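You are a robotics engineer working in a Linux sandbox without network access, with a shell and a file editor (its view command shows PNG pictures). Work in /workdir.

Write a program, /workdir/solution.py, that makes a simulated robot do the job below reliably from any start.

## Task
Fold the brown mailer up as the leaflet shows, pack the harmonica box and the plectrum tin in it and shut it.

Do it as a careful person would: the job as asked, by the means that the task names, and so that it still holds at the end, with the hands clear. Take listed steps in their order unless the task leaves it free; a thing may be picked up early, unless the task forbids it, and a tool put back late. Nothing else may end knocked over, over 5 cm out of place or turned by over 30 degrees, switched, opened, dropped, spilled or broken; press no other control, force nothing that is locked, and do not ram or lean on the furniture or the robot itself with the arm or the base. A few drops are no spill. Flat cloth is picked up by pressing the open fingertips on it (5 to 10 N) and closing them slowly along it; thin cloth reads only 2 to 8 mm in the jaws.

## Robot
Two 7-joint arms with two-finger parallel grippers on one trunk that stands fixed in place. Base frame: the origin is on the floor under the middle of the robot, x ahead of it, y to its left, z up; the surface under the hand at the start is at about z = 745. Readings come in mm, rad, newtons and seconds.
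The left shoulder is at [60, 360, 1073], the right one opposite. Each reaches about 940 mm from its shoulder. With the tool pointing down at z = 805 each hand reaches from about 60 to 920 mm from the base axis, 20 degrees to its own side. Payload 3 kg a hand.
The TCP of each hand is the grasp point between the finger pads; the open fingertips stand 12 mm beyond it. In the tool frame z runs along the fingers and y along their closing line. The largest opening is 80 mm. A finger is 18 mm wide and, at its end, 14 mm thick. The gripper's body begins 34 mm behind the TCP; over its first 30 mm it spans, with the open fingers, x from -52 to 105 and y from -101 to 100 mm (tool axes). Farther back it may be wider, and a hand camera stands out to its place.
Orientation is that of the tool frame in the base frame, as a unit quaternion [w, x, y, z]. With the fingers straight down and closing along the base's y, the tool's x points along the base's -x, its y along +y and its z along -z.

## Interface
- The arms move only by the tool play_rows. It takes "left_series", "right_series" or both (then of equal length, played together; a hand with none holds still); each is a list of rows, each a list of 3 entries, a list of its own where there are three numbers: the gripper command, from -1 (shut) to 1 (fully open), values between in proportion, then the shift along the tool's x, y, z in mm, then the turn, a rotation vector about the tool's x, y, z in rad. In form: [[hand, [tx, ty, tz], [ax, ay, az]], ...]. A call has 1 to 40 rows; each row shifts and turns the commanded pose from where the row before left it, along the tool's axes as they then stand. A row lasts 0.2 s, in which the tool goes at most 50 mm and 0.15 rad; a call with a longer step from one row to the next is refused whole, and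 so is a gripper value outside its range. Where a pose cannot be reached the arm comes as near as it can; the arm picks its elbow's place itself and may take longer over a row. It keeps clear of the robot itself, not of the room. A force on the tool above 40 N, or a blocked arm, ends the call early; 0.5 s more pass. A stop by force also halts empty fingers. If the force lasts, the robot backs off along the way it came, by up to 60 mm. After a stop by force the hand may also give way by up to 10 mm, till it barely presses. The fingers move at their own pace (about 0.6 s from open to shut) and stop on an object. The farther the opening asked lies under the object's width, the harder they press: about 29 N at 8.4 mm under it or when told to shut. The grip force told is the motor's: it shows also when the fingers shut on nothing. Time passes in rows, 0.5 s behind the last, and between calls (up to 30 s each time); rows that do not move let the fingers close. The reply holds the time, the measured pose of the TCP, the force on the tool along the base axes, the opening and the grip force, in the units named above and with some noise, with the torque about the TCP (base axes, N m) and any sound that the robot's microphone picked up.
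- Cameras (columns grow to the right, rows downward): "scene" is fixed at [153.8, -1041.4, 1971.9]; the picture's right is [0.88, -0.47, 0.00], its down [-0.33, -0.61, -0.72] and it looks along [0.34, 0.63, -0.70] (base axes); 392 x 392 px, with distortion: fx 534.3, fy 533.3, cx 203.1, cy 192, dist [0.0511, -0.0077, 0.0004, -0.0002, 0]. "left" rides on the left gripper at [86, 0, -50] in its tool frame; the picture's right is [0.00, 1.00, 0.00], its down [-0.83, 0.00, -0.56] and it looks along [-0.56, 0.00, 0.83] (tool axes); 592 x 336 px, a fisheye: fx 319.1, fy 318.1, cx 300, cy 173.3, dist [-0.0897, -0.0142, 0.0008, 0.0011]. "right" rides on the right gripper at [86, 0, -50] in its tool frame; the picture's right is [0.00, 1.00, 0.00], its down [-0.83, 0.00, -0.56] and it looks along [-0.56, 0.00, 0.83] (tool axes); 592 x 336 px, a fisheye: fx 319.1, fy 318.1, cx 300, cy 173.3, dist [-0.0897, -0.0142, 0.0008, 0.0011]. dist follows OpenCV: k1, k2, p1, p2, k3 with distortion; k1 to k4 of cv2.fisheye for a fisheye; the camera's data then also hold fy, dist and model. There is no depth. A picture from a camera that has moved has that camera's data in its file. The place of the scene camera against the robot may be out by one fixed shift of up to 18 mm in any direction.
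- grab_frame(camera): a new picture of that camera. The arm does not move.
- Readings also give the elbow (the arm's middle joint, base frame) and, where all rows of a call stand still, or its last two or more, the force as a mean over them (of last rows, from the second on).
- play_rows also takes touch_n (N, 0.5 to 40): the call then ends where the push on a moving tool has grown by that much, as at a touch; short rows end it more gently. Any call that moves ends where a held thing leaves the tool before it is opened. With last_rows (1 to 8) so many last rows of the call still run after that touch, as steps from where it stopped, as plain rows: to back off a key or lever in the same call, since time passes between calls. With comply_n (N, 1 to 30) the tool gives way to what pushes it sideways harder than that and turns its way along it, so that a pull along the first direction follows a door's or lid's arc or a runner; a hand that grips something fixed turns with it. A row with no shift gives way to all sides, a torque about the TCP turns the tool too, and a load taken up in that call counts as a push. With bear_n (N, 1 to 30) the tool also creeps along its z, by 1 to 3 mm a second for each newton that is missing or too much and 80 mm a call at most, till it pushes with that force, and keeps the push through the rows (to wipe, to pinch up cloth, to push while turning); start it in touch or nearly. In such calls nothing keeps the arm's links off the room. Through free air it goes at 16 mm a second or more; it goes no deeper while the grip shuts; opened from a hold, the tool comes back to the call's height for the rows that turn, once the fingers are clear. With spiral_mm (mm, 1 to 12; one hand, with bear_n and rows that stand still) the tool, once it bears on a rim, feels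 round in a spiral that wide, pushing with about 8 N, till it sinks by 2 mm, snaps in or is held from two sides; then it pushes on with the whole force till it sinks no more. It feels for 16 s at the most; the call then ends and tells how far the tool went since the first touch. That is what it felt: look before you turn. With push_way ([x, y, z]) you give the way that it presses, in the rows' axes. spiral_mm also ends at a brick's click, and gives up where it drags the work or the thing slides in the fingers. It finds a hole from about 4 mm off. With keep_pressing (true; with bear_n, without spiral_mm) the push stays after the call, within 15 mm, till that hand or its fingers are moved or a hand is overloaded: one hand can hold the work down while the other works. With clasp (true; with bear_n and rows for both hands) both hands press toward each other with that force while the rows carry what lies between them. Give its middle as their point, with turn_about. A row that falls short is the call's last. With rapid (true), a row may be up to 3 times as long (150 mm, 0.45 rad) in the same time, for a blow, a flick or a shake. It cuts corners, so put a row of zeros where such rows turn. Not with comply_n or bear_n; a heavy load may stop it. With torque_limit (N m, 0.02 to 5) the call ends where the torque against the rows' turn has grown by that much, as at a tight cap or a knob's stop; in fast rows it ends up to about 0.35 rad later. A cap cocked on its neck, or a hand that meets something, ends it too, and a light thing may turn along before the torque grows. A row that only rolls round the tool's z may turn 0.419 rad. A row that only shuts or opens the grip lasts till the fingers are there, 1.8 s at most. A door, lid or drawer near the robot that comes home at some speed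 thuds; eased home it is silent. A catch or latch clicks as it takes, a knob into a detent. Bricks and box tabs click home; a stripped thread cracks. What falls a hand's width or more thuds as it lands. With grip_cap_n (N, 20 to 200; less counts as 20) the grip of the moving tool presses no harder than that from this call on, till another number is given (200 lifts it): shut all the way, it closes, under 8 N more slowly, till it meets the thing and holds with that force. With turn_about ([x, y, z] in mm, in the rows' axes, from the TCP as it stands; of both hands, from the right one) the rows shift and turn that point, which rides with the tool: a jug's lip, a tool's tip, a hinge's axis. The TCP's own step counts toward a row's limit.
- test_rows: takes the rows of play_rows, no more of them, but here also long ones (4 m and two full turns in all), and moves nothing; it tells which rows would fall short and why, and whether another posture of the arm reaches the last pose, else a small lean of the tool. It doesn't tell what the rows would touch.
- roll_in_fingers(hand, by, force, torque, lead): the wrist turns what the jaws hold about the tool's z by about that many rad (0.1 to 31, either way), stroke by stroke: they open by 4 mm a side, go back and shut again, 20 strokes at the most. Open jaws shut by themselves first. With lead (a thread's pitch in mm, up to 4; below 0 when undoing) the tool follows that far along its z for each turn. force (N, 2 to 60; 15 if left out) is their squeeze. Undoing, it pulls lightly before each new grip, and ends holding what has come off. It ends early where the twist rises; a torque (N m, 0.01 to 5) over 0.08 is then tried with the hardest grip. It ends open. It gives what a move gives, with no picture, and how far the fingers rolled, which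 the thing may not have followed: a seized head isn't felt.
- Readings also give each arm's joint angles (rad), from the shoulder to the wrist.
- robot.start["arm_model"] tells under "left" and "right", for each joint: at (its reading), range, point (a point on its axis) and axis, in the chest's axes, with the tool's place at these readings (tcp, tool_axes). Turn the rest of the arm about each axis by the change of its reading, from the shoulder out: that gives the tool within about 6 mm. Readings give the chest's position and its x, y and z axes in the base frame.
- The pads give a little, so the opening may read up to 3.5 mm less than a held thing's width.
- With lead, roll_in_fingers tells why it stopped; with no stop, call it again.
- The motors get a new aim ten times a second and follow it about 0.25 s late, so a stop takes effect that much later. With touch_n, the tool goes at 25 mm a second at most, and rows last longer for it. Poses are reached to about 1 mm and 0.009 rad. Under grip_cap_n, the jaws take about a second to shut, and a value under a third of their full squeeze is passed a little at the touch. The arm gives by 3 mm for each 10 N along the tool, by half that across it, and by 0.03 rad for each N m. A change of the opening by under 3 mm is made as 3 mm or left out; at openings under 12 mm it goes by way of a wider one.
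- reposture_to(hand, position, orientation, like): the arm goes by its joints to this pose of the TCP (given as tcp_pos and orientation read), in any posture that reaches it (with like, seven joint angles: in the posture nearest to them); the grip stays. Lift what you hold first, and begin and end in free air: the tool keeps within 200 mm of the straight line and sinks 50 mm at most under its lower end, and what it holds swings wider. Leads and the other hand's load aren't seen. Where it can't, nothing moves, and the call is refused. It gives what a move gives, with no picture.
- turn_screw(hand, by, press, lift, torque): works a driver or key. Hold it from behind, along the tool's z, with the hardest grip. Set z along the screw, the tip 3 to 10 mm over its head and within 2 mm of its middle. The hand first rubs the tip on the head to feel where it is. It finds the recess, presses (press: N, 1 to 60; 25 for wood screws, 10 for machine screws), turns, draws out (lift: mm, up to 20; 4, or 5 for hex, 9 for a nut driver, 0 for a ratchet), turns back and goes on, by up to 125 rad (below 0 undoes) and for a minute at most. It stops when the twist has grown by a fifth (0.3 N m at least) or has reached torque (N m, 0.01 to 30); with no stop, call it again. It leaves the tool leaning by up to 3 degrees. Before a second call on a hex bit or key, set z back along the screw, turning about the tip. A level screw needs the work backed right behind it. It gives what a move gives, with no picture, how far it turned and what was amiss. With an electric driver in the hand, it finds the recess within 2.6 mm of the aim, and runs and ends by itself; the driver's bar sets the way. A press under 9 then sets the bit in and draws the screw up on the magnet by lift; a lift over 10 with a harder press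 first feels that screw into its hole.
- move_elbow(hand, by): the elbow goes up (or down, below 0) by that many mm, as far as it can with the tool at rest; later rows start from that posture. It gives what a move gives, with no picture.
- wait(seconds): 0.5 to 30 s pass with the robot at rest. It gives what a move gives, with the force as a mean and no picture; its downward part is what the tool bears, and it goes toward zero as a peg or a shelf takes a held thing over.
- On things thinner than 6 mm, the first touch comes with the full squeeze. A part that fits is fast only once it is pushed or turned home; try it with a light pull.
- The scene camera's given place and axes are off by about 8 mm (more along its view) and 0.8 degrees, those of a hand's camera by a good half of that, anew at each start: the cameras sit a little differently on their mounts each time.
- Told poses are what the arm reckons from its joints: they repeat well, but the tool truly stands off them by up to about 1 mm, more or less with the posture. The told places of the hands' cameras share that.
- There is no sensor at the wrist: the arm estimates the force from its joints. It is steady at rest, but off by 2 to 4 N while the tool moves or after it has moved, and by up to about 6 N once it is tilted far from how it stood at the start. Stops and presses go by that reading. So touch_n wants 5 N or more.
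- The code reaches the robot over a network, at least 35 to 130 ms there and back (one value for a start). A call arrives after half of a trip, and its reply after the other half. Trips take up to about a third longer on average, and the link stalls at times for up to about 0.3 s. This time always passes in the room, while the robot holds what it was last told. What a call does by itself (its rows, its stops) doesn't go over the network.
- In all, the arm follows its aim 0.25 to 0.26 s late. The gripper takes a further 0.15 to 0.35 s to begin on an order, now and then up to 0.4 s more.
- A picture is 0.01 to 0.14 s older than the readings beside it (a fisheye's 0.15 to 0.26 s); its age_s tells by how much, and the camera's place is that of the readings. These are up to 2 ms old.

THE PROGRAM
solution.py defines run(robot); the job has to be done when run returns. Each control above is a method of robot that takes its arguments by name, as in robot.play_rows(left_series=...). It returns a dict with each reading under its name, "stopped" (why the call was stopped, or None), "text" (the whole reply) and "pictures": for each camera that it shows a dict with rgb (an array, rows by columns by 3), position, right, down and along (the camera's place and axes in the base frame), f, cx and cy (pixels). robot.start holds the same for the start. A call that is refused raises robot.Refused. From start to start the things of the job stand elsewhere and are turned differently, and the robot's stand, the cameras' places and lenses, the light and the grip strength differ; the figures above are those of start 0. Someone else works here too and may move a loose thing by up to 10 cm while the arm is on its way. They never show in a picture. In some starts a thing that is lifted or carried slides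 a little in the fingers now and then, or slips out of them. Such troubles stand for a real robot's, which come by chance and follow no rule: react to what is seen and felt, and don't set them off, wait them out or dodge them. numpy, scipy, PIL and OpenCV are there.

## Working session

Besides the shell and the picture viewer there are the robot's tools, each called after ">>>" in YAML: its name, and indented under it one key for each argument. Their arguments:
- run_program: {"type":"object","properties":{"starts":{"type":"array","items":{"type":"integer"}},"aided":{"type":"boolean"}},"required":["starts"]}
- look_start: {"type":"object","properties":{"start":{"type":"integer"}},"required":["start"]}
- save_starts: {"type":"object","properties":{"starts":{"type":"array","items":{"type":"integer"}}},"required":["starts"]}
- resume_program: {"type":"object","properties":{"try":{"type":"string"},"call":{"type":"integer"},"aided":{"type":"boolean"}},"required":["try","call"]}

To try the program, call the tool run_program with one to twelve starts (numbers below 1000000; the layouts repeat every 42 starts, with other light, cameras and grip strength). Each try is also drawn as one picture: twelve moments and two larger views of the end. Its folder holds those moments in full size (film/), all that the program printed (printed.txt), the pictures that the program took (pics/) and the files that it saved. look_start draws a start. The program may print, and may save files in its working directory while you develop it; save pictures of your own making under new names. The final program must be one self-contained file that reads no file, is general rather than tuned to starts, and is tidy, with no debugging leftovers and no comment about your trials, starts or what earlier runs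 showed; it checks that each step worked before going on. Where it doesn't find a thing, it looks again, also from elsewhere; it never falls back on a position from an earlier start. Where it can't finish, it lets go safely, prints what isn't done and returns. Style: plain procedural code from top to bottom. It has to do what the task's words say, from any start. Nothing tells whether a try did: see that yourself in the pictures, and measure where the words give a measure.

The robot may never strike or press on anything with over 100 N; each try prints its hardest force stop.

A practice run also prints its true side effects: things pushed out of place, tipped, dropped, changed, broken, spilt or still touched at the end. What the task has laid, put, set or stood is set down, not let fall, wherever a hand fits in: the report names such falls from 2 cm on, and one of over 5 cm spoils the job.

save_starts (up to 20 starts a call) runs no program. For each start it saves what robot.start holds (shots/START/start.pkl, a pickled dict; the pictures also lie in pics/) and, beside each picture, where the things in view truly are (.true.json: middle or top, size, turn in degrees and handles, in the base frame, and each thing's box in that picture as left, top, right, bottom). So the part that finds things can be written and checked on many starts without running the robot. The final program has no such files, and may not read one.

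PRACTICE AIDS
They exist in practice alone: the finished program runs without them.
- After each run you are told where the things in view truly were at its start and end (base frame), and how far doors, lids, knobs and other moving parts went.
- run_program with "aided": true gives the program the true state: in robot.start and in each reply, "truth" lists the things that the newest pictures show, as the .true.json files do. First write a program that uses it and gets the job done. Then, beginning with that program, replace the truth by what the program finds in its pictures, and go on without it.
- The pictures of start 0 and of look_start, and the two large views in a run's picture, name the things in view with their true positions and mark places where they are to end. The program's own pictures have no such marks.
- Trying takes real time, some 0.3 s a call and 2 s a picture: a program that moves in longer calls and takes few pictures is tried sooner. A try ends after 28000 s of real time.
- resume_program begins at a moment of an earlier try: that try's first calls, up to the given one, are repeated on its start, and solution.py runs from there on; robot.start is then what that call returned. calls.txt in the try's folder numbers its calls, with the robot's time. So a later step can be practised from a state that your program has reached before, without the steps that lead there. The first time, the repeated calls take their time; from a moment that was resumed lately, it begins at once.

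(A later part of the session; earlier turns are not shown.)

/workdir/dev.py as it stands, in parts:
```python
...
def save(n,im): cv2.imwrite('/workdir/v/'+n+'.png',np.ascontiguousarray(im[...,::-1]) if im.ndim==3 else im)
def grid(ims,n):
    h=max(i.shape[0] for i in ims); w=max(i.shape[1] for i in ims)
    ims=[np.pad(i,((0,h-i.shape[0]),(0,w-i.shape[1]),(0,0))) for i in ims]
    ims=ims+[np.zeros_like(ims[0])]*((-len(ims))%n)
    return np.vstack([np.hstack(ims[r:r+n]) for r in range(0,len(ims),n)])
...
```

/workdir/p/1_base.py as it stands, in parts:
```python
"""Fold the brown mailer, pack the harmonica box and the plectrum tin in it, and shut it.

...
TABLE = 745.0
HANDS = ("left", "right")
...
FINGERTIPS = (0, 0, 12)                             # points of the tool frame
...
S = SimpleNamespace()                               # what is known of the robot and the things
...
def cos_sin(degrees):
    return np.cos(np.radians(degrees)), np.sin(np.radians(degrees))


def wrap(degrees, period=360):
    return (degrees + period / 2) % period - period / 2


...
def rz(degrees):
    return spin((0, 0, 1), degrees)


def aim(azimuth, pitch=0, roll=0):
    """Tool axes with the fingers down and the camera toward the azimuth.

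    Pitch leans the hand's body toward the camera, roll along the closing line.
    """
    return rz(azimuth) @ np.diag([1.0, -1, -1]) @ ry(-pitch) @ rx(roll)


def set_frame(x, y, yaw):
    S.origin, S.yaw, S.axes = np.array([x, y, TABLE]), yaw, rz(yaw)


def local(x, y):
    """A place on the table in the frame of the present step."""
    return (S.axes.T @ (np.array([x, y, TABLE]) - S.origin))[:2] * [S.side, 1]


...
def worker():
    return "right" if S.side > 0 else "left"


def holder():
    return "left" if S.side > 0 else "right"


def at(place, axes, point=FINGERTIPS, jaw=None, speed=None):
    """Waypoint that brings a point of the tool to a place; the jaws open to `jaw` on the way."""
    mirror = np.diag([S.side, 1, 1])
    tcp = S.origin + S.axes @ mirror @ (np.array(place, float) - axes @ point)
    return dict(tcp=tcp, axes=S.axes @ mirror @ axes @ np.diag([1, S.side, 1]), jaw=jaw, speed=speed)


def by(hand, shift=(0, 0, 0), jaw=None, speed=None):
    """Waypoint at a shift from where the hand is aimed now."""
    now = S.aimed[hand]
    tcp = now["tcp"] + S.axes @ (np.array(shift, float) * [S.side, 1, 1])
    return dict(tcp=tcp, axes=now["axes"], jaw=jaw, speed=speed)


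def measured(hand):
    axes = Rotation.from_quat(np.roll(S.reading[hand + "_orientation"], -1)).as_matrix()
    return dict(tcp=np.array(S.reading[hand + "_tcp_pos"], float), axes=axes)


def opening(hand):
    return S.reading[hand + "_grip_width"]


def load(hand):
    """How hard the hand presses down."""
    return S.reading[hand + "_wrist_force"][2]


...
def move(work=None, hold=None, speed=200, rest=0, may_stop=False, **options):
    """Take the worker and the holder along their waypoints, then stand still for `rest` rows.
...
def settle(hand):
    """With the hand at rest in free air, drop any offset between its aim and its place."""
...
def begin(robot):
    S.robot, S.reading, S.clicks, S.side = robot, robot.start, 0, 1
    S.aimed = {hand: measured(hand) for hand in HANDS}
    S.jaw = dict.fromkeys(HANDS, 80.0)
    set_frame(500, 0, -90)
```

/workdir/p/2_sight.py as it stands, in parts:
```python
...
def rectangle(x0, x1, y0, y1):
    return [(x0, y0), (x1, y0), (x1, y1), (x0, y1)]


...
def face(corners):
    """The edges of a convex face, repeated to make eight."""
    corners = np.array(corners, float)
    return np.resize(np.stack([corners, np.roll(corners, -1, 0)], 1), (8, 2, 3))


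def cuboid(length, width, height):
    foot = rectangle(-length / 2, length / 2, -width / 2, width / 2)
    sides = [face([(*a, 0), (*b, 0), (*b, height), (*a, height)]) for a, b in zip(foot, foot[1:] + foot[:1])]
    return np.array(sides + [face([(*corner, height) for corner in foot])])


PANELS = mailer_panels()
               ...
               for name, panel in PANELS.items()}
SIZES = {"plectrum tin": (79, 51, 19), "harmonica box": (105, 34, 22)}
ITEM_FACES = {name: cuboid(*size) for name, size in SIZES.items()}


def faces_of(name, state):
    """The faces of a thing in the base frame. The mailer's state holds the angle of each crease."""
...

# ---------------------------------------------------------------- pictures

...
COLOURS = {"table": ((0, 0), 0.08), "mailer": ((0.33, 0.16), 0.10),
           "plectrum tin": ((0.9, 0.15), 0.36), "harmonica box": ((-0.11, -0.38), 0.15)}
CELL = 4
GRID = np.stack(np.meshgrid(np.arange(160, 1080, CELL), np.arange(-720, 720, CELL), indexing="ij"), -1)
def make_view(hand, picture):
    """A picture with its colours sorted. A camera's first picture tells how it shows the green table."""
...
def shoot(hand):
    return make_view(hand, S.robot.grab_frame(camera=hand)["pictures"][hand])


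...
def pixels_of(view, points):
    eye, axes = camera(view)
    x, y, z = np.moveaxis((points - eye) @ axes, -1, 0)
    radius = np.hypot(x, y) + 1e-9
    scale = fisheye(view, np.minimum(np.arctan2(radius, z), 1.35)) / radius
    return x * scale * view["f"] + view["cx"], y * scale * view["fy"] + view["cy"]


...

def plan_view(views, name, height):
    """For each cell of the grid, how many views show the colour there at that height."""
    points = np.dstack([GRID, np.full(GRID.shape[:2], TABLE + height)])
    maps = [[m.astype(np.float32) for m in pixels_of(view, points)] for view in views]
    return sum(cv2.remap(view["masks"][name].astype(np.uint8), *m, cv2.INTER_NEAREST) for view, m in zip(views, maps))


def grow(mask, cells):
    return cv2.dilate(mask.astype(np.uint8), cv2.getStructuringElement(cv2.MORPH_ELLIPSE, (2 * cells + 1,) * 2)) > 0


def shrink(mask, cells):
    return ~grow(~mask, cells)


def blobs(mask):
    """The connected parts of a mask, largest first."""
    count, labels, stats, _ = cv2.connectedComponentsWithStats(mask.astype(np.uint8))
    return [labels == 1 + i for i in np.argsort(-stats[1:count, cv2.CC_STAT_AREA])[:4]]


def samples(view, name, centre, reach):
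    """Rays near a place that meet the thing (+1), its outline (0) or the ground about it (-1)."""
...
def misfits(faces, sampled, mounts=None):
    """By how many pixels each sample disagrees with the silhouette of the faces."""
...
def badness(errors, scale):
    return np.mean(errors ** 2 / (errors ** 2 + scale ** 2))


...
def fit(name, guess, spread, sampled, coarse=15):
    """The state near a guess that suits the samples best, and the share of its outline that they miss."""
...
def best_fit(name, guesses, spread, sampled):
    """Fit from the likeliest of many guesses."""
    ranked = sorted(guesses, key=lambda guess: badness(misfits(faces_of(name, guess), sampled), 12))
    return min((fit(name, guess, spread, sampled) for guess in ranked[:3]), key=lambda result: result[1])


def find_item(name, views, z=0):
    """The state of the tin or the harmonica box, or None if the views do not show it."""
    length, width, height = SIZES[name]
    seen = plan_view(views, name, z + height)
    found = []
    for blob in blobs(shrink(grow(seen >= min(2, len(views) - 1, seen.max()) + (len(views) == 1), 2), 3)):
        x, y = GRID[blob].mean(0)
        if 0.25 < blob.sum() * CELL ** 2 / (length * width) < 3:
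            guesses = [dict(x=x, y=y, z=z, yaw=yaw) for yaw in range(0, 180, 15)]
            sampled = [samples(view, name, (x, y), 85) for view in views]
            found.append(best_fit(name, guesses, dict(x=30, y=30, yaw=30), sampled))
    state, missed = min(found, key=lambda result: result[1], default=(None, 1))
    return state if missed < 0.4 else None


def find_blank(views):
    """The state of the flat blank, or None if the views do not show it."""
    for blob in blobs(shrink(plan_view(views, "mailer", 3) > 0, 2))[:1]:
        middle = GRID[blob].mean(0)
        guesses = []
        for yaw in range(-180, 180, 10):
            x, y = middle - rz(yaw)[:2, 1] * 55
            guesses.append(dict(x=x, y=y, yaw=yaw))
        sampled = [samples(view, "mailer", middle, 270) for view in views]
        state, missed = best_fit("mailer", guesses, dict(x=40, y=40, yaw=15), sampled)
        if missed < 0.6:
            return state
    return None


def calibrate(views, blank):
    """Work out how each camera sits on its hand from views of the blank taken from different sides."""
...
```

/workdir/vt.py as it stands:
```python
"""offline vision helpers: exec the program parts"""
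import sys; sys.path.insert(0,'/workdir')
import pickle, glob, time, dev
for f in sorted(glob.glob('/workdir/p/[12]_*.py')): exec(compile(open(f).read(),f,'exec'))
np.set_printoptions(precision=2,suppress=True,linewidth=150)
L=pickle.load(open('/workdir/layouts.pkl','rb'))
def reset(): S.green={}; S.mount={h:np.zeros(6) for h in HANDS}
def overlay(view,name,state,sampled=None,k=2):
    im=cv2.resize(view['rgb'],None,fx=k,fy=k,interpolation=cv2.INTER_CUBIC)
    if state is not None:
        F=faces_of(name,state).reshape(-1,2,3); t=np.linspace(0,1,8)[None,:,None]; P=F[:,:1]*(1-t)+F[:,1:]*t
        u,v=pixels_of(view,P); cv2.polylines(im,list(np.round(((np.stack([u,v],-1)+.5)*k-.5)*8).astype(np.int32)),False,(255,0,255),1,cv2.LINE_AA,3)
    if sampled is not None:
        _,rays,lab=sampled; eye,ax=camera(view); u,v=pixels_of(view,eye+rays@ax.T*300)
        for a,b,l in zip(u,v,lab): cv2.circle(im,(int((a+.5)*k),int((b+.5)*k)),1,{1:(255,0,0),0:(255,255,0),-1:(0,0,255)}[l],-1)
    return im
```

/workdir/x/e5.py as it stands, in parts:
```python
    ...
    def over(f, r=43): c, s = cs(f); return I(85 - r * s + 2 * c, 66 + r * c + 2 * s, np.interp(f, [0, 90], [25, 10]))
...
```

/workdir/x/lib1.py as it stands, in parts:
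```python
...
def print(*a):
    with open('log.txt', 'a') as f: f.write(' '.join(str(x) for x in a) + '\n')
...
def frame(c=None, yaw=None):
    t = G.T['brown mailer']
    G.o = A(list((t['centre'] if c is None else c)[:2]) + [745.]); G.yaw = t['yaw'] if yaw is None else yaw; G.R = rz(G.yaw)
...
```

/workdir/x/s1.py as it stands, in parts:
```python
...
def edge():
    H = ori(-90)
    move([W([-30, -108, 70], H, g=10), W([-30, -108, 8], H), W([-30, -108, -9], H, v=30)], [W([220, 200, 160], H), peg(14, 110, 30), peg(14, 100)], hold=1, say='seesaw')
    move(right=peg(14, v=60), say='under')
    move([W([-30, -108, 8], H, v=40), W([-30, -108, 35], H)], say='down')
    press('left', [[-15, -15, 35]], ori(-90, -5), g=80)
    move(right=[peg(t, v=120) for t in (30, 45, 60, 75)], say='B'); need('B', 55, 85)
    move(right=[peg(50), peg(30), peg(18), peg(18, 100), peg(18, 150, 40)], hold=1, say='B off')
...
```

```bash
cd /workdir/p && python3 - <<'EOF'
s=open('2_sight.py').read()
s=s.replace('''def cuboid(length, width, height):
    foot = rectangle(-length / 2, length / 2, -width / 2, width / 2)
    sides = [face([(*a, 0), (*b, 0), (*b, height), (*a, height)]) for a, b in zip(foot, foot[1:] + foot[:1])]
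    return np.array(sides + [face([(*corner, height) for corner in foot])])
''','''def slab(length, width, top, bottom):
    foot = rectangle(-length / 2, length / 2, -width / 2, width / 2)
    sides = [face([(*a, bottom), (*b, bottom), (*b, top), (*a, top)]) for a, b in zip(foot, foot[1:] + foot[:1])]
    return np.array(sides + [face([(*corner, top) for corner in foot])])
''')
s=s.replace('''SIZES = {"plectrum tin": (79, 51, 19), "harmonica box": (105, 34, 22)}
ITEM_FACES = {name: cuboid(*size) for name, size in SIZES.items()}
''','''TIN, HARMONICA = "plectrum tin", "harmonica box"
SIZES = {TIN: (79, 51, 19), HARMONICA: (105, 34, 22)}
ITEM_FACES = {TIN: slab(*SIZES[TIN], 10), HARMONICA: slab(*SIZES[HARMONICA], 20)}   # the coloured parts
''')
s=s.replace('''           "plectrum tin": ((0.9, 0.15), 0.36), "harmonica box": ((-0.11, -0.38), 0.15)}''','''           TIN: ((0.9, 0.15), 0.36), HARMONICA: ((-0.11, -0.38), 0.15)}''')
s=s.replace('''def plan_view(views, name, height):
    """For each cell of the grid, how many views show the colour there at that height."""
    points = np.dstack([GRID, np.full(GRID.shape[:2], TABLE + height)])
    maps = [[m.astype(np.float32) for m in pixels_of(view, points)] for view in views]
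    return sum(cv2.remap(view["masks"][name].astype(np.uint8), *m, cv2.INTER_NEAREST) for view, m in zip(views, maps))
''','''def plan_view(views, name, height, grid=GRID):
    """The cells of a grid in which a view shows the colour at that height."""
    points = np.dstack([grid, np.full(grid.shape[:2], TABLE + height)])
    seen = np.zeros(grid.shape[:2], bool)
    for view in views:
        columns, rows = np.float32(pixels_of(view, points))
        seen |= cv2.remap(view["masks"][name].astype(np.uint8), columns, rows, cv2.INTER_NEAREST) > 0
    return seen
''')
s=s.replace('''    seen = plan_view(views, name, z + height)
    found = []
    for blob in blobs(shrink(grow(seen >= min(2, len(views) - 1, seen.max()) + (len(views) == 1), 2), 3)):
        x, y = GRID[blob].mean(0)
        if 0.25 < blob.sum() * CELL ** 2 / (length * width) < 3:
''','''    found = []
    for blob in blobs(shrink(grow(plan_view(views, name, z + height) & S.top, 2), 3)):
        x, y = GRID[blob].mean(0)
        if 0.25 < blob.sum() * CELL ** 2 / (length * width) < 2.5:
''')
s=s.replace('plan_view(views, "mailer", 3) > 0, 2','plan_view(views, "mailer", 3), 2')
s+='''def track(views, changed):
    """Bring the mailer's state up to date. `changed` gives the range of each angle that is in doubt."""
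    def scan(state, sampled):
        for key, (low, high) in changed.items():
            options = [{**state, key: angle} for angle in np.arange(low, high + 1, 5.0)]
            state = min(options, key=lambda option: badness(misfits(faces_of("mailer", option), sampled), 6)
                        + 2e-5 * abs(option[key] - S.mailer.get(key, 0)))
        return state

    spread = {**dict.fromkeys(list(PANELS)[1:], 4), **dict.fromkeys(changed, 12), "x": 8, "y": 8, "yaw": 3}
    sampled = [samples(view, "mailer", (S.mailer["x"], S.mailer["y"]), 330) for view in views]
    state, missed = fit("mailer", scan(S.mailer, sampled), spread, sampled, 8)
    if missed > 0.25:
        shifts = range(-100, 101, 25)
        guesses = [{**S.mailer, "x": S.mailer["x"] + x, "y": S.mailer["y"] + y, "yaw": S.mailer["yaw"] + yaw}
                   for x in shifts for y in shifts for yaw in (-15, 0, 15)]
        moved, _ = best_fit("mailer", guesses, dict(x=30, y=30, yaw=15), sampled)
        state, missed = min((state, missed), fit("mailer", scan(moved, sampled), spread, sampled, 8),
                            key=lambda result: result[1])
    if missed < 0.4:
        S.mailer = state
    return missed < 0.4


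'''
open('2_sight.py','w').write(s)
s=open('1_base.py').read()
s=s.replace('''def measured(hand):''','''def mirrored(point):
    """The same waypoint for the other hand, on the mailer's other side."""
    mirror = S.axes @ np.diag([-1, 1, 1]) @ S.axes.T
    return dict(point, tcp=S.origin + mirror @ (point["tcp"] - S.origin),
                axes=mirror @ point["axes"] @ np.diag([1, -1, 1]))


def measured(hand):''')
s=s.replace('''    S.jaw = dict.fromkeys(HANDS, 80.0)
''','''    S.jaw = dict.fromkeys(HANDS, 80.0)
    S.green, S.mount = {}, dict.fromkeys(HANDS, np.zeros(6))
    S.items, S.carried, S.holding = {}, None, False
''')
open('1_base.py','w').write(s)
EOF
cat > 3_layout.py <<'EOF'
# ---------------------------------------------------------------- the table and what lies on it

# Where the hands and the blank pass low over the table during the work (X, X, Y, Y).
WORK_ZONES = ((-375, 375, -150, 135), (-160, 240, -150, 300))
OVERHANG = 78               # the floor's middle lies this far from the table's edge when the front wall overhangs
CORNER = (150.7, 66.8)      # shut fingertips in the corner between an ear and a side wall


def cover(polygons):
    """The cells of the grid under convex polygons, given by points in the base frame."""
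    mask = np.zeros(GRID.shape[:2], np.uint8)
    for points in polygons:
        cells = (np.reshape(points, (-1, np.shape(points)[-1]))[:, :2] - GRID[0, 0]) / CELL
        cv2.fillConvexPoly(mask, cv2.convexHull(np.round(cells[:, ::-1]).astype(np.int32)), 1)
    return mask > 0


def placed(state, points):
    """Points of a thing's own frame in the base frame."""
    return np.array(points, float) @ rz(state["yaw"])[:2, :2].T + [state["x"], state["y"]]


def zones(state):
    return cover(placed(state, rectangle(*zone)) for zone in WORK_ZONES)


def footprint(name):
    return cover(faces_of(name, S.mailer if name == "mailer" else S.items[name]))


def shoot_both(place, axes):
    point = at(place, axes, jaw=80)
    move(point, mirrored(point), rest=2)
    for hand in HANDS:
        settle(hand)
    return [shoot(hand) for hand in HANDS]


def update_items(views):
    for name in SIZES:
        state = find_item(name, views)
        if state:
            S.items[name] = state


def survey():
    """Find the blank and the items, map the table, and choose the place to work at."""
    views = []
    for x, y in ((500, 0), (560, 130), (560, -130)):
        set_frame(x, y, -90)
        views += shoot_both((170, -70, 370), aim(-100, -6)) + shoot_both((230, 60, 300), aim(5))
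        blank = find_blank(views)
        if blank:
            S.mailer = calibrate(views, blank)
            green = plan_view(views, "table", 0)
            S.top = cover([GRID[blobs(shrink(green | footprint("mailer"), 1))[0]]])
            update_items(views)
            if len(S.items) == len(SIZES):
                break
    else:
        raise RuntimeError("the mailer, the tin or the harmonica box is not to be seen")
    loose = footprint("mailer") | footprint(TIN) | footprint(HARMONICA)
    S.clutter = grow(shrink(S.top & ~green & ~grow(loose, 5), 1), 1)
    strip = np.stack(np.meshgrid(np.arange(200, 600), np.arange(-250, 251, 10), indexing="ij"), -1)
    on_table = plan_view(views[2:4], "table", 0, strip)
    S.edge = np.percentile(strip[on_table.argmax(0), 0, 0][on_table.any(0)], 30)
    places = [dict(x=np.clip(490, S.edge + 120, S.edge + 185), y=y, yaw=-90) for y in range(-120, 121, 10)]
    S.place = min(places, key=lambda place: (grow(zones(place), 3) & S.clutter).sum() + abs(place["y"]) / 20)


def look_at_blank():
    """Look at the flat blank and the items with both hands."""
    for x, y, height in ((S.mailer["x"], S.mailer["y"], 300), (520, 0, 380)):
        set_frame(np.clip(x, 440, 600), np.clip(y, -120, 120), -90)
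        views = shoot_both((190, -30, height), aim(-30))
        update_items(views)
        blank = find_blank(views)
        if blank:
            S.mailer = blank
            return
    raise RuntimeError("the flat mailer is not to be seen")


# ---------------------------------------------------------------- picking up and setting down

def over_item(state, height, **options):
    """Waypoint above an item, with the jaws across it."""
    azimuth = wrap((state["yaw"] - S.yaw) * S.side + 80, 180) - 80
    return at((*local(state["x"], state["y"]), height), aim(azimuth), **options)


def has_item(name):
    return 15 < opening(worker()) < SIZES[name][1] + 8


def seek(name):
    """Look for an item from high above with the worker, at one place after another."""
    for x, y in ((260, 40), (200, 180), (150, -60)):
        move(at((x, y, 330), aim(-50), jaw=80), rest=2)
        state = find_item(name, [shoot(worker())])
        if state:
            S.items[name] = state
            return
    raise RuntimeError("the %s is not to be seen" % name)


def pick(name, height):
    """Take an item with the worker's fingertips at a height, after a last look from right above it."""
    hand = worker()
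    for _ in range(6):
        was = S.items[name]
        move(over_item(was, 130, jaw=80), rest=2)
        settle(hand)
        state = find_item(name, [shoot(hand)])
        if not state:
            seek(name)
            continue
        S.items[name] = state
        if np.hypot(state["x"] - was["x"], state["y"] - was["y"]) > 15 or abs(wrap(state["yaw"] - was["yaw"], 180)) > 12:
            continue
        state["yaw"] = was["yaw"] + wrap(state["yaw"] - was["yaw"], 180)
        move([over_item(state, 80), over_item(state, 36)], rest=1)
        if move(over_item(state, height), speed=25, touch_n=8, may_stop=True):
            move(by(hand, jaw=0), rest=6, grip_cap_n=24, may_stop=True)
            if has_item(name):
                S.carried = name
                return
        move(by(hand, jaw=80), rest=3, grip_cap_n=200)
        move(by(hand, (0, 0, 90)))
    raise RuntimeError("the %s cannot be picked up" % name)


def carry(path, speed=150):
    """Move the carried item. Returns whether it is still in the hand."""
    arrived = move(path, speed=speed, rest=1, may_stop=True)
    if not arrived:
        move(by(worker()), rest=4, may_stop=True)
    if has_item(S.carried):
        return arrived or move(path[-1], speed=speed, rest=1)
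    S.carried = None
    move([by(worker(), (0, 0, 60), jaw=80)], grip_cap_n=200)
    return False


def release(gap):
    move(by(worker(), jaw=min(80, opening(worker()) + gap)), rest=4, grip_cap_n=200)
    S.carried = None


def parking_spot(name, avoid):
    """The free spot nearest to the item's side of the work place, or None."""
    length, width, _ = SIZES[name]
    taken = avoid | ~S.top | footprint("mailer") | grow(footprint(TIN if name == HARMONICA else HARMONICA), 8)
    item = np.ones((int(width + 30) // CELL | 1, int(length + 30) // CELL | 1), np.uint8)
    hand = np.ones((220 // CELL | 1, int(length + 20) // CELL | 1), np.uint8)
    free = (cv2.dilate(taken.astype(np.uint8), item) | cv2.dilate(S.clutter.astype(np.uint8), hand)) == 0
    side = np.sign(S.items[name]["y"] - S.place["y"])
    distance = np.linalg.norm(GRID - [S.place["x"] + 150, S.place["y"] + side * 240], axis=2)
    spots = GRID[free & (distance < 170)]
    return dict(zip("xy", spots[distance[free & (distance < 170)].argmin()]), yaw=-90) if len(spots) else None


def park(name, spot):
    """Carry an item low over the table to a spot and set it down there."""
    S.side = 1 if spot["y"] < S.place["y"] else -1
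    pick(name, 9)
    if carry([by(worker(), (0, 0, 36)), over_item(spot, 45), over_item(spot, 22)]):
        move(over_item(spot, 8), speed=20, touch_n=6, may_stop=True)
        release(25)
        S.items[name] = spot
        move(by(worker(), (0, 0, 100)))
    S.side = 1


# ---------------------------------------------------------------- laying the blank straight

def between(start, end, part):
    return dict(x=start["x"] + part * (end["x"] - start["x"]), y=start["y"] + part * (end["y"] - start["y"]),
                yaw=start["yaw"] + part * wrap(end["yaw"] - start["yaw"]))


def swept(start, end):
    """The cells that the blank and the pushing fingers pass over."""
    states = [between(start, end, part) for part in np.linspace(0, 1, 9)]
    fingers = rectangle(-175, 175, -85, 85)
    return cover([*(placed(state, fingers) for state in states),
                  *(polygon for state in states for polygon in faces_of("mailer", state)[::2])])


def stroke_toward(start, goal):
    """As much of the way to the goal as two fingers in corners of the blank can push it at once.

    Returns the end state and, for the right and the left wall, whether the finger stands behind it
    (+1) or before it (-1).
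    """
    turn = np.clip(wrap(goal["yaw"] - start["yaw"]), -50, 50)
    axes = rz(start["yaw"] + turn / 2)[:2, :2]
    shift = axes.T @ [goal["x"] - start["x"], goal["y"] - start["y"]]
    swing = CORNER[0] * np.radians(abs(turn))
    if abs(turn) > 15 or abs(shift[1]) < swing and abs(shift[0]) < 1.3 * abs(turn):
        shift *= min(1, 1.3 * abs(turn) / (np.linalg.norm(shift) + 1e-9))
        corners = (-1, 1) if turn > 0 else (1, -1)
    elif shift[1] > abs(shift[0]):
        shift, corners = np.array([np.clip(shift[0], -shift[1] / 2, shift[1] / 2), max(shift[1], swing)]), (-1, -1)
    else:
        shift, corners = np.array([shift[0], min(shift[1], -swing)]), (1, 1)
    x, y = axes @ shift
    return dict(x=start["x"] + x, y=start["y"] + y, yaw=start["yaw"] + turn), corners


def plan_strokes(state):
    """The strokes that take the blank to the table's edge, with its front wall toward the robot."""
    goal = dict(S.place, x=S.edge + OVERHANG)
    turning = dict(S.place, x=S.edge + 175)
    strokes = []
    while len(strokes) < 7:
        turn = abs(wrap(goal["yaw"] - state["yaw"]))
        if turn < 2.5 and abs(state["x"] - goal["x"]) < 4 and abs(state["y"] - goal["y"]) < 15:
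            break
        end, corners = stroke_toward(state, turning if turn > 15 else goal)
        far = np.hypot(state["x"] - turning["x"], state["y"] - turning["y"]) > 25
        if turn > 15 and far and (grow(swept(state, end), 2) & S.clutter).any():
            end, corners = stroke_toward(state, dict(turning, yaw=state["yaw"]))
        strokes.append((state, end, corners))
        state = end
    return strokes


def push_blank(start, end, corners):
    """Set a shut hand on the table in each of two corners of the blank and push it along."""
    middle = between(start, end, 0.5)
    walls = (1, -1) if cos_sin(middle["yaw"])[1] < 0 else (-1, 1)
    turned = wrap(middle["yaw"] + 130, 180) - 130 - middle["yaw"]

    def fingers(state, gap, heights, speed=None):
        set_frame(state["x"], state["y"], state["yaw"])
        return [at((wall * (CORNER[0] + max(gap - 1, 0)), corners[wall < 0] * (CORNER[1] + gap), height),
                   aim(turned - 90), jaw=0, speed=speed) for wall, height in zip(walls, heights)]

    def go(*pairs, **options):
        move([pair[0] for pair in pairs], [pair[1] for pair in pairs], **options)

    go(fingers(start, 8, (110, 110)), fingers(start, 8, (35, 35)), fingers(start, 8, (8, 8), 80), rest=1)
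    go(fingers(start, 8, (-2, -2), 12), rest=1)
    heights = [max(measured(hand)["tcp"][2] - FINGERTIPS[2] - TABLE, -0.7) + 0.4 for hand in (worker(), holder())]
    if max(heights) < 2.2:
        parts = np.linspace(0, 1, 2 + int(abs(end["yaw"] - start["yaw"]) / 6))
        go(fingers(start, 8, heights, 20), fingers(start, 1, heights, 30),
           *[fingers(between(start, end, part), 0, heights, 70) for part in parts],
           fingers(end, 0.1, heights, 0.5), fingers(end, 7, (3, 3), 40))
    move(by(worker(), (0, 0, 110)), by(holder(), (0, 0, 110)))


def lay_out():
    """Clear the items out of the way and push the blank to the table's edge."""
    parked = 0
    for _ in range(16):
        strokes = plan_strokes(S.mailer)
        needed = zones(S.place if strokes else dict(S.place, y=S.mailer["y"]))
        passed = [swept(start, end) for start, end, _ in strokes]
        for name in SIZES:
            spot = None
            if parked < 6 and (footprint(name) & np.any([needed, *passed], 0)).any():
                spot = parking_spot(name, np.any([needed, *passed], 0))
                if not spot and (footprint(name) & (passed[0] if strokes else needed)).any():
                    spot = parking_spot(name, passed[0] if strokes else needed)
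            if spot:
                park(name, spot)
                parked += 1
                break
        else:
            if not strokes:
                set_frame(S.mailer["x"], S.mailer["y"], S.mailer["yaw"])
                return
            push_blank(*strokes[0])
        look_at_blank()
    raise RuntimeError("the blank cannot be laid straight")


EOF
cd /workdir && sed -i 's/p\/\[12\]_/p\/[123]_/' vt.py && cat > /tmp/t3.py <<'EOF'
exec(open('/workdir/vt.py').read())
ims=[]
for d in sorted(glob.glob('/workdir/runs/041*')):
    n=int(d.split('start')[1]); V=pickle.load(open(d+'/views.pkl','rb')); T={t['name']:t for v in V for t in v['truth']}
    reset(); S.items={}; S.side=1; q=[V[2:4],V[4:6],V[6:8],V[8:10]]
    def shoot_both(*a): return [make_view(v['hand'],v['pic']) for v in q.pop(0)]
    t0=time.time(); survey()
    def err(s,name,per=360): t=T[name]; return 'None' if s is None else np.round([s['x']-t['centre'][0],s['y']-t['centre'][1],wrap(s['yaw']-t['yaw'],per)],1)
    print(n,'%.1fs'%(time.time()-t0),S.edge,S.place,*[err(S.items[k],k,180) for k in SIZES])
    st=plan_strokes(S.mailer); print('   ',[(np.round(list(e.values())).tolist(),c) for s,e,c in st])
    im=np.full(GRID.shape[:2]+(3,),255,np.uint8); im[S.top]=(150,200,150); av=np.any([zones(S.place)]+[swept(s,e) for s,e,c in st],0)
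    im[av]=(im[av]*.8).astype(np.uint8); im[zones(S.place)]-=np.uint8([30,30,0]); im[S.clutter]=(60,60,60); im[footprint('mailer')]=(220,180,130); im[footprint(TIN)]=(255,0,0); im[footprint(HARMONICA)]=(0,0,255)
    for k,c in ((TIN,(255,160,160)),(HARMONICA,(160,160,255))):
        if (footprint(k)&av).any():
            sp=parking_spot(k,av); print('    park',k,sp)
            if sp: im[cover(faces_of(k,sp))]=c
    ims.append(cv2.resize(im[::-1,::-1],None,fx=1.5,fy=1.5,interpolation=0))
dev.save('a',dev.grid(ims,2))
EOF
python3 /tmp/t3.py
```

```text
53 1.2s 334.0 {'x': np.float64(490.0), 'y': 50, 'yaw': -90} [-0.8  0.5 -0.5] [-1.7 -1.   0.6]
    [([536.0, 62.0, 181.0], (-1, 1)), ([509.0, 50.0, 231.0], (-1, 1)), ([509.0, 50.0, 270.0], (-1, 1)), ([412.0, 50.0, 270.0], (1, 1))]
    park plectrum tin {'x': np.int64(680), 'y': np.int64(-264), 'yaw': -90}
56 1.1s 334.0 {'x': np.float64(490.0), 'y': 120, 'yaw': -90} [-0.8 -0.  -0. ] [-2.1 -1.2  0.3]
    [([509.0, 120.0, 17.0], (-1, -1)), ([509.0, 120.0, -33.0], (1, -1)), ([509.0, 120.0, -83.0], (1, -1)), ([412.0, 120.0, -90.0], (1, 1))]
    park harmonica box None
64 1.0s 485.0 {'x': np.float64(605.0), 'y': 0, 'yaw': -90} [-1.1  1.2 -6.6] [-2.1 -0.8  0.8]
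    [([563.0, 0.0, -90.0], (1, 1))]
    park harmonica box None
69 1.1s 381.0 {'x': np.float64(501.0), 'y': 100, 'yaw': -90} [-1.1  0.5  0.4] [-5.2 -2.9  1.6]
    [([459.0, 100.0, -90.0], (1, 1))]
    park plectrum tin {'x': np.int64(680), 'y': np.int64(-196), 'yaw': -90}
70 1.1s 381.0 {'x': np.float64(501.0), 'y': 120, 'yaw': -90} [-6.3  2.9 -2.2] [-1.9 -0.8  0.7]
    [([548.0, 110.0, 50.0], (-1, -1)), ([556.0, 120.0, -0.0], (1, -1)), ([556.0, 120.0, -50.0], (1, -1)), ([556.0, 120.0, -90.0], (1, -1)), ([459.0, 120.0, -90.0], (1, 1))]
    park harmonica box None
81 1.1s 283.0 {'x': np.float64(468.0), 'y': -50, 'yaw': -90} [-3.9 -0.   0.2] [-2.8 -0.7  0.9]
    [([361.0, -50.0, -90.0], (1, 1))]
    park plectrum tin {'x': np.int64(648), 'y': np.int64(-344), 'yaw': -90}
    park harmonica box None
```

View /workdir/v/a.png

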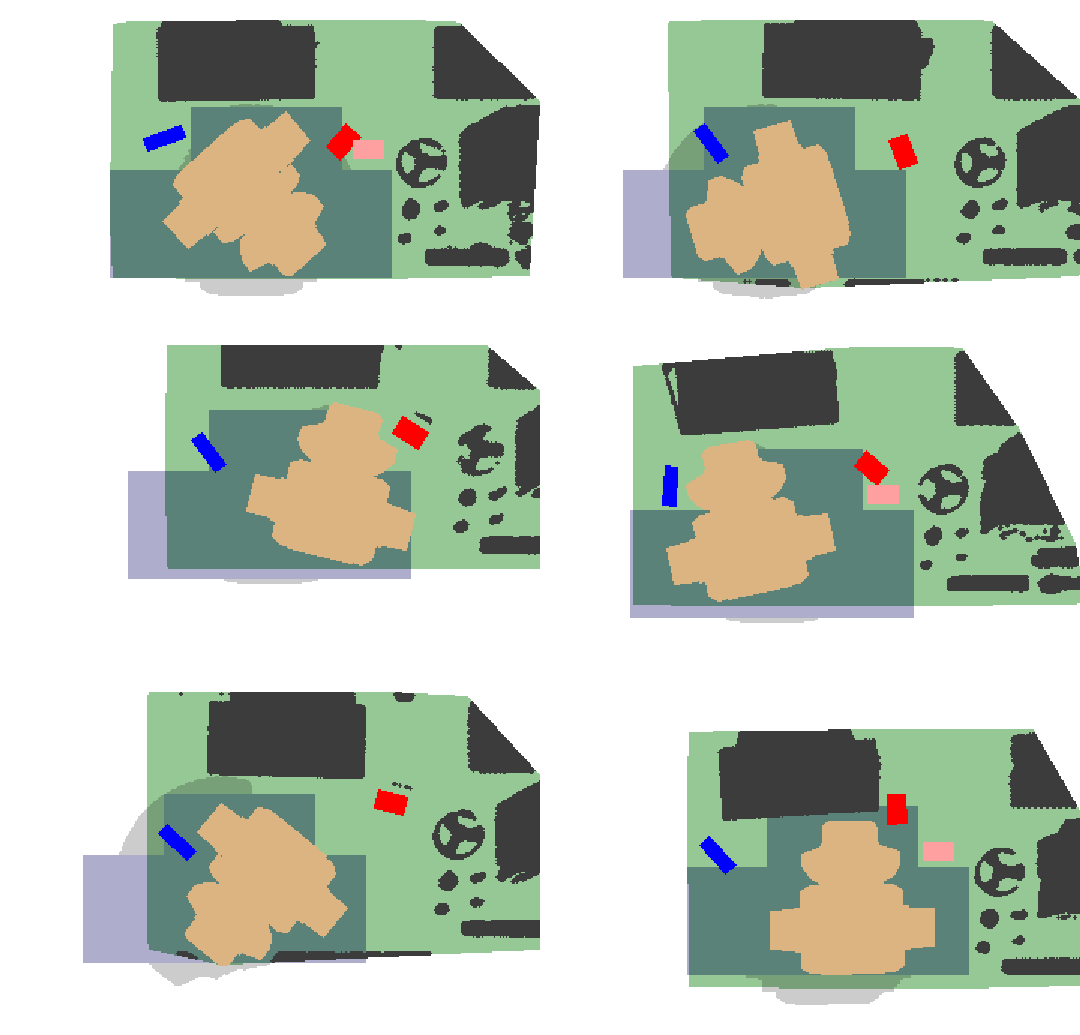

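```bash
cd /workdir/p && python3 - <<'EOF'
s=open('3_layout.py').read()
s=s.replace("((-375, 375, -150, 135), (-160, 240, -150, 300))","((-335, 335, -150, 130), (-375, 375, -45, 45), (-150, 150, 0, 295), (0, 235, 0, 260))")
a=s.index("            S.top = cover([GRID[blobs"); b=s.index("def look_at_blank")
s=s[:a]+'''            S.top = cover([GRID[green & blobs(shrink(green | footprint("mailer"), 1))[0]]])
            update_items(views)
            if len(S.items) == len(SIZES):
                break
    else:
        raise RuntimeError("the mailer, the tin or the harmonica box is not to be seen")
    strip = np.stack(np.meshgrid(np.arange(200, 600), np.arange(-250, 251, 10), indexing="ij"), -1)
    on_table = plan_view(views[2:4], "table", 0, strip)
    S.edge = np.percentile(strip[on_table.argmax(0), 0, 0][on_table.any(0)], 30) - EDGE_BLUR
    loose = grow(footprint("mailer"), 3) | grow(footprint(TIN) | footprint(HARMONICA), 9)
    S.clutter = grow(shrink(shrink(S.top, 2) & ~green & ~loose, 1), 1)

    def drawback(place):
        off_table = cover([placed(place, rectangle(-300, 300, 0, 130))]) & ~S.top
        return ((grow(zones(place), 2) & S.clutter).sum() + off_table.sum() / 5
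                + abs(place["y"]) / 20 + abs(place["x"] - 480) / 20)

    S.place = min((dict(x=S.edge + depth, y=y, yaw=-90) for depth in range(120, 171, 10) for y in range(-120, 121, 10)),
                  key=drawback)


'''+s[b:]
s=s.replace("CORNER = (150.7","EDGE_BLUR = 3               # by this much the table's colour ends short of its edge\nCORNER = (150.7")
a=s.index("def parking_spot"); b=s.index("def park(")
s=s[:a]+'''def parking_spot(name, avoid):
    """The free spot beside the work place that lies nearest to the item, or None."""
    length, width, _ = SIZES[name]
    item = S.items[name]
    taken = avoid | ~grow(S.top, 2) | footprint("mailer") | grow(footprint(TIN if name == HARMONICA else HARMONICA), 8)
    own = np.ones((int(width + 24) // CELL | 1, int(length + 24) // CELL | 1), np.uint8)
    hand = np.ones((212 // CELL | 1, 80 // CELL | 1), np.uint8)
    free = (cv2.dilate(taken.astype(np.uint8), own) | cv2.dilate(S.clutter.astype(np.uint8), own)
            | cv2.dilate(S.clutter.astype(np.uint8), hand)) == 0
    ahead, aside = np.moveaxis(GRID - [S.place["x"], S.place["y"]], -1, 0)
    free &= (ahead < 300) & (abs(aside) > 200) & (abs(aside) < 340)
    distance = np.linalg.norm(GRID - [item["x"], item["y"]], axis=2) + ahead + 300 * (aside * (item["y"] - S.place["y"]) < 0)
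    return dict(zip("xy", GRID[free][distance[free].argmin()]), yaw=-90) if free.any() else None


'''+s[b:]
s=s.replace('''    S.side = 1 if spot["y"] < S.place["y"] else -1
''','''    S.side = 1 if spot["y"] + S.items[name]["y"] < 0 else -1
''')
s=s.replace("turning = dict(S.place, x=S.edge + 175)","turning = dict(S.place, x=S.edge + 165)")
open('3_layout.py','w').write(s)
EOF
cd /workdir; python3 /tmp/t3.py
```

```text
53 1.1s 331.0 {'x': np.float64(481.0), 'y': 50, 'yaw': -90} [-0.8  0.5 -0.5] [-1.7 -1.   0.6]
    [([535.0, 65.0, 181.0], (-1, 1)), ([496.0, 50.0, 231.0], (-1, 1)), ([496.0, 50.0, 270.0], (-1, 1)), ([409.0, 50.0, 270.0], (1, 1))]
    park plectrum tin {'x': np.int64(656), 'y': np.int64(-264), 'yaw': -90}
56 1.0s 331.0 {'x': np.float64(481.0), 'y': 0, 'yaw': -90} [-0.8 -0.  -0. ] [-2.1 -1.2  0.3]
    [([496.0, 0.0, -33.0], (1, -1)), ([496.0, 0.0, -83.0], (1, -1)), ([409.0, -0.0, -90.0], (1, 1))]
    park plectrum tin {'x': np.int64(652), 'y': np.int64(-288), 'yaw': -90}
    park harmonica box {'x': np.int64(700), 'y': np.int64(304), 'yaw': -90}
64 0.9s 482.0 {'x': np.float64(602.0), 'y': -30, 'yaw': -90} [-1.1  1.2 -6.6] [-2.1 -0.8  0.8]
    [([560.0, -30.0, -90.0], (1, 1))]
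    park harmonica box {'x': np.int64(764), 'y': np.int64(188), 'yaw': -90}
69 1.0s 378.0 {'x': np.float64(498.0), 'y': 90, 'yaw': -90} [-1.1  0.5  0.4] [-5.2 -2.9  1.6]
    [([456.0, 90.0, -90.0], (1, 1))]
    park plectrum tin {'x': np.int64(668), 'y': np.int64(-196), 'yaw': -90}
70 1.0s 378.0 {'x': np.float64(498.0), 'y': 0, 'yaw': -90} [-6.3  2.9 -2.2] [-1.9 -0.8  0.7]
    [([543.0, 0.0, -0.0], (1, -1)), ([543.0, 0.0, -50.0], (1, -1)), ([543.0, 0.0, -90.0], (1, -1)), ([456.0, 0.0, -90.0], (1, 1))]
    park harmonica box {'x': np.int64(780), 'y': np.int64(268), 'yaw': -90}
81 1.0s 280.0 {'x': np.float64(430.0), 'y': 0, 'yaw': -90} [-3.9 -0.   0.2] [-2.8 -0.7  0.9]
    [([358.0, -0.0, -90.0], (1, 1))]
```

View /workdir/v/a.png

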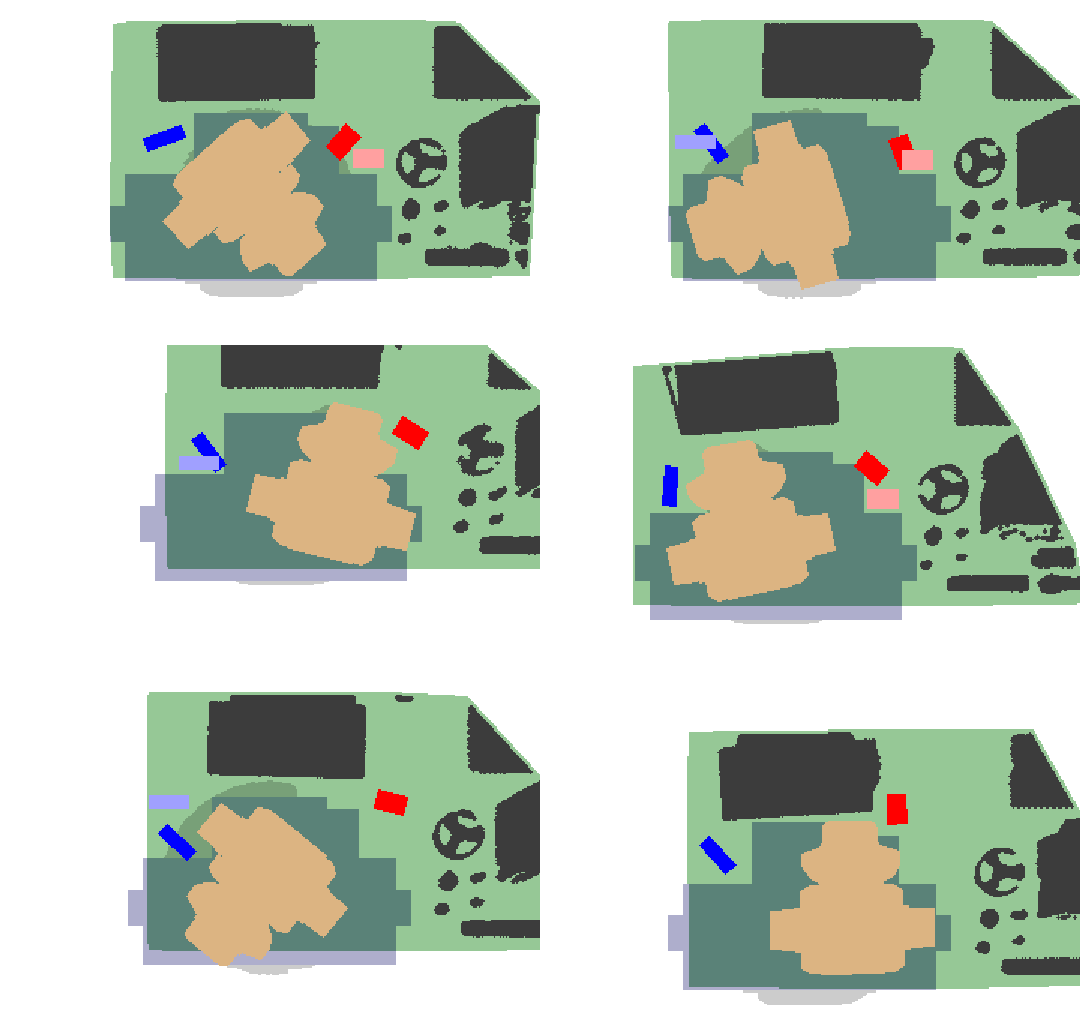

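```bash
cd /workdir && cat > /tmp/t4.py <<'EOF'
exec(open('/workdir/vt.py').read())
import json
LF={}
for f in glob.glob('/workdir/shots/*/pics/*.true.json'):
    n=int(f.split('/')[3])%42; d=json.load(open(f)); d=d if isinstance(d,list) else d.get('things',d)
    for t in d:
        if 'leaflet' in t['name']: LF[n]=t
print(len(LF),[ (n,t['centre'],t['size'],t['yaw']) for n,t in list(LF.items())[:4]])
print(sorted({k for n in L for k in L[n] if 'mailer' not in k}))
pickle.dump(LF,open('/workdir/leaflets.pkl','wb'))
EOF
python3 /tmp/t4.py
```

```text
2 [(21, [853.0, -42.0, 878.0], [420.0, 193.0, 265.0], -89.0), (30, [850.0, 29.0, 878.0], [420.0, 193.0, 265.0], -91.0)]
['empty reel', 'erase head', 'guide roller', 'harmonica box', 'leaflet', 'playback head', 'plectrum tin', 'reel nut', 'reel table', 'roller cap']
```

View /workdir/runs/041_start81/film.png

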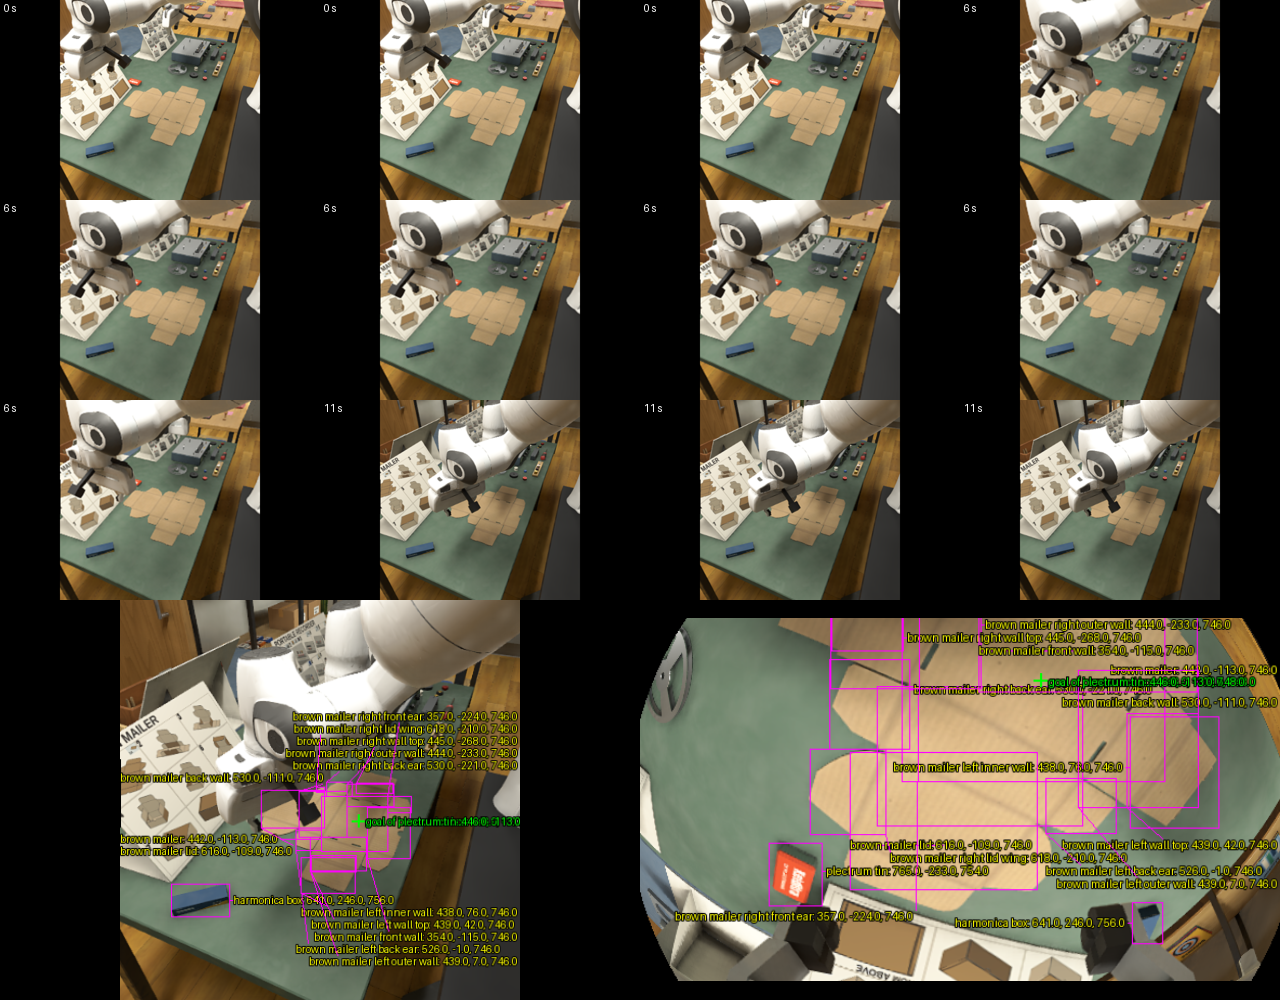

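```bash
cd /workdir && cat > /tmp/t5.py <<'EOF'
exec(open('/workdir/vt.py').read())
ims=[]; MAPS={}
for n in range(42):
    st=pickle.load(open(f'/workdir/shots/{n}/start.pkl','rb')); reset(); T=L[n]
    views=[make_view(h,st['pictures'][h]) for h in HANDS]; S.top=np.ones(GRID.shape[:2],bool)
    g=lambda k:dict(x=T[k]['centre'][0],y=T[k]['centre'][1],yaw=T[k]['yaw'])
    S.mailer=g('brown mailer'); S.items={k:g(k) for k in SIZES}
    green=plan_view(views,'table',0)
    # leaflet: whitish cells
    for v in views: v['masks']['white']=(np.linalg.norm(v['chroma']-(0.18,-0.09),axis=2)<.09)&(v['rgb'].mean(2)>np.median(v['rgb'].mean(2)[v['masks']['table']])*1.25)
    white=plan_view(views,'white',0)&~green&~grow(footprint('mailer'),3)
    im=np.full(GRID.shape[:2]+(3,),255,np.uint8); im[green]=(150,200,150); im[white]=(90,90,90); im[footprint('mailer')]=(220,180,130)
    for k,c in ((TIN,(255,0,0)),(HARMONICA,(0,0,255))):
        b=cover([placed(S.items[k],rectangle(-29,29,-101,101))]); im[b]=im[b]*.5+np.array(c)*.3; im[footprint(k)]=c
    im=im[100:215,50:300][::-1,::-1].copy(); cv2.putText(im,str(n),(2,112),0,.45,(0,0,0)); ims.append(np.pad(im,((1,1),(1,1),(0,0))))
dev.save('a',dev.grid(ims,5))
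EOF
python3 /tmp/t5.py
```

```text
(no output)
```

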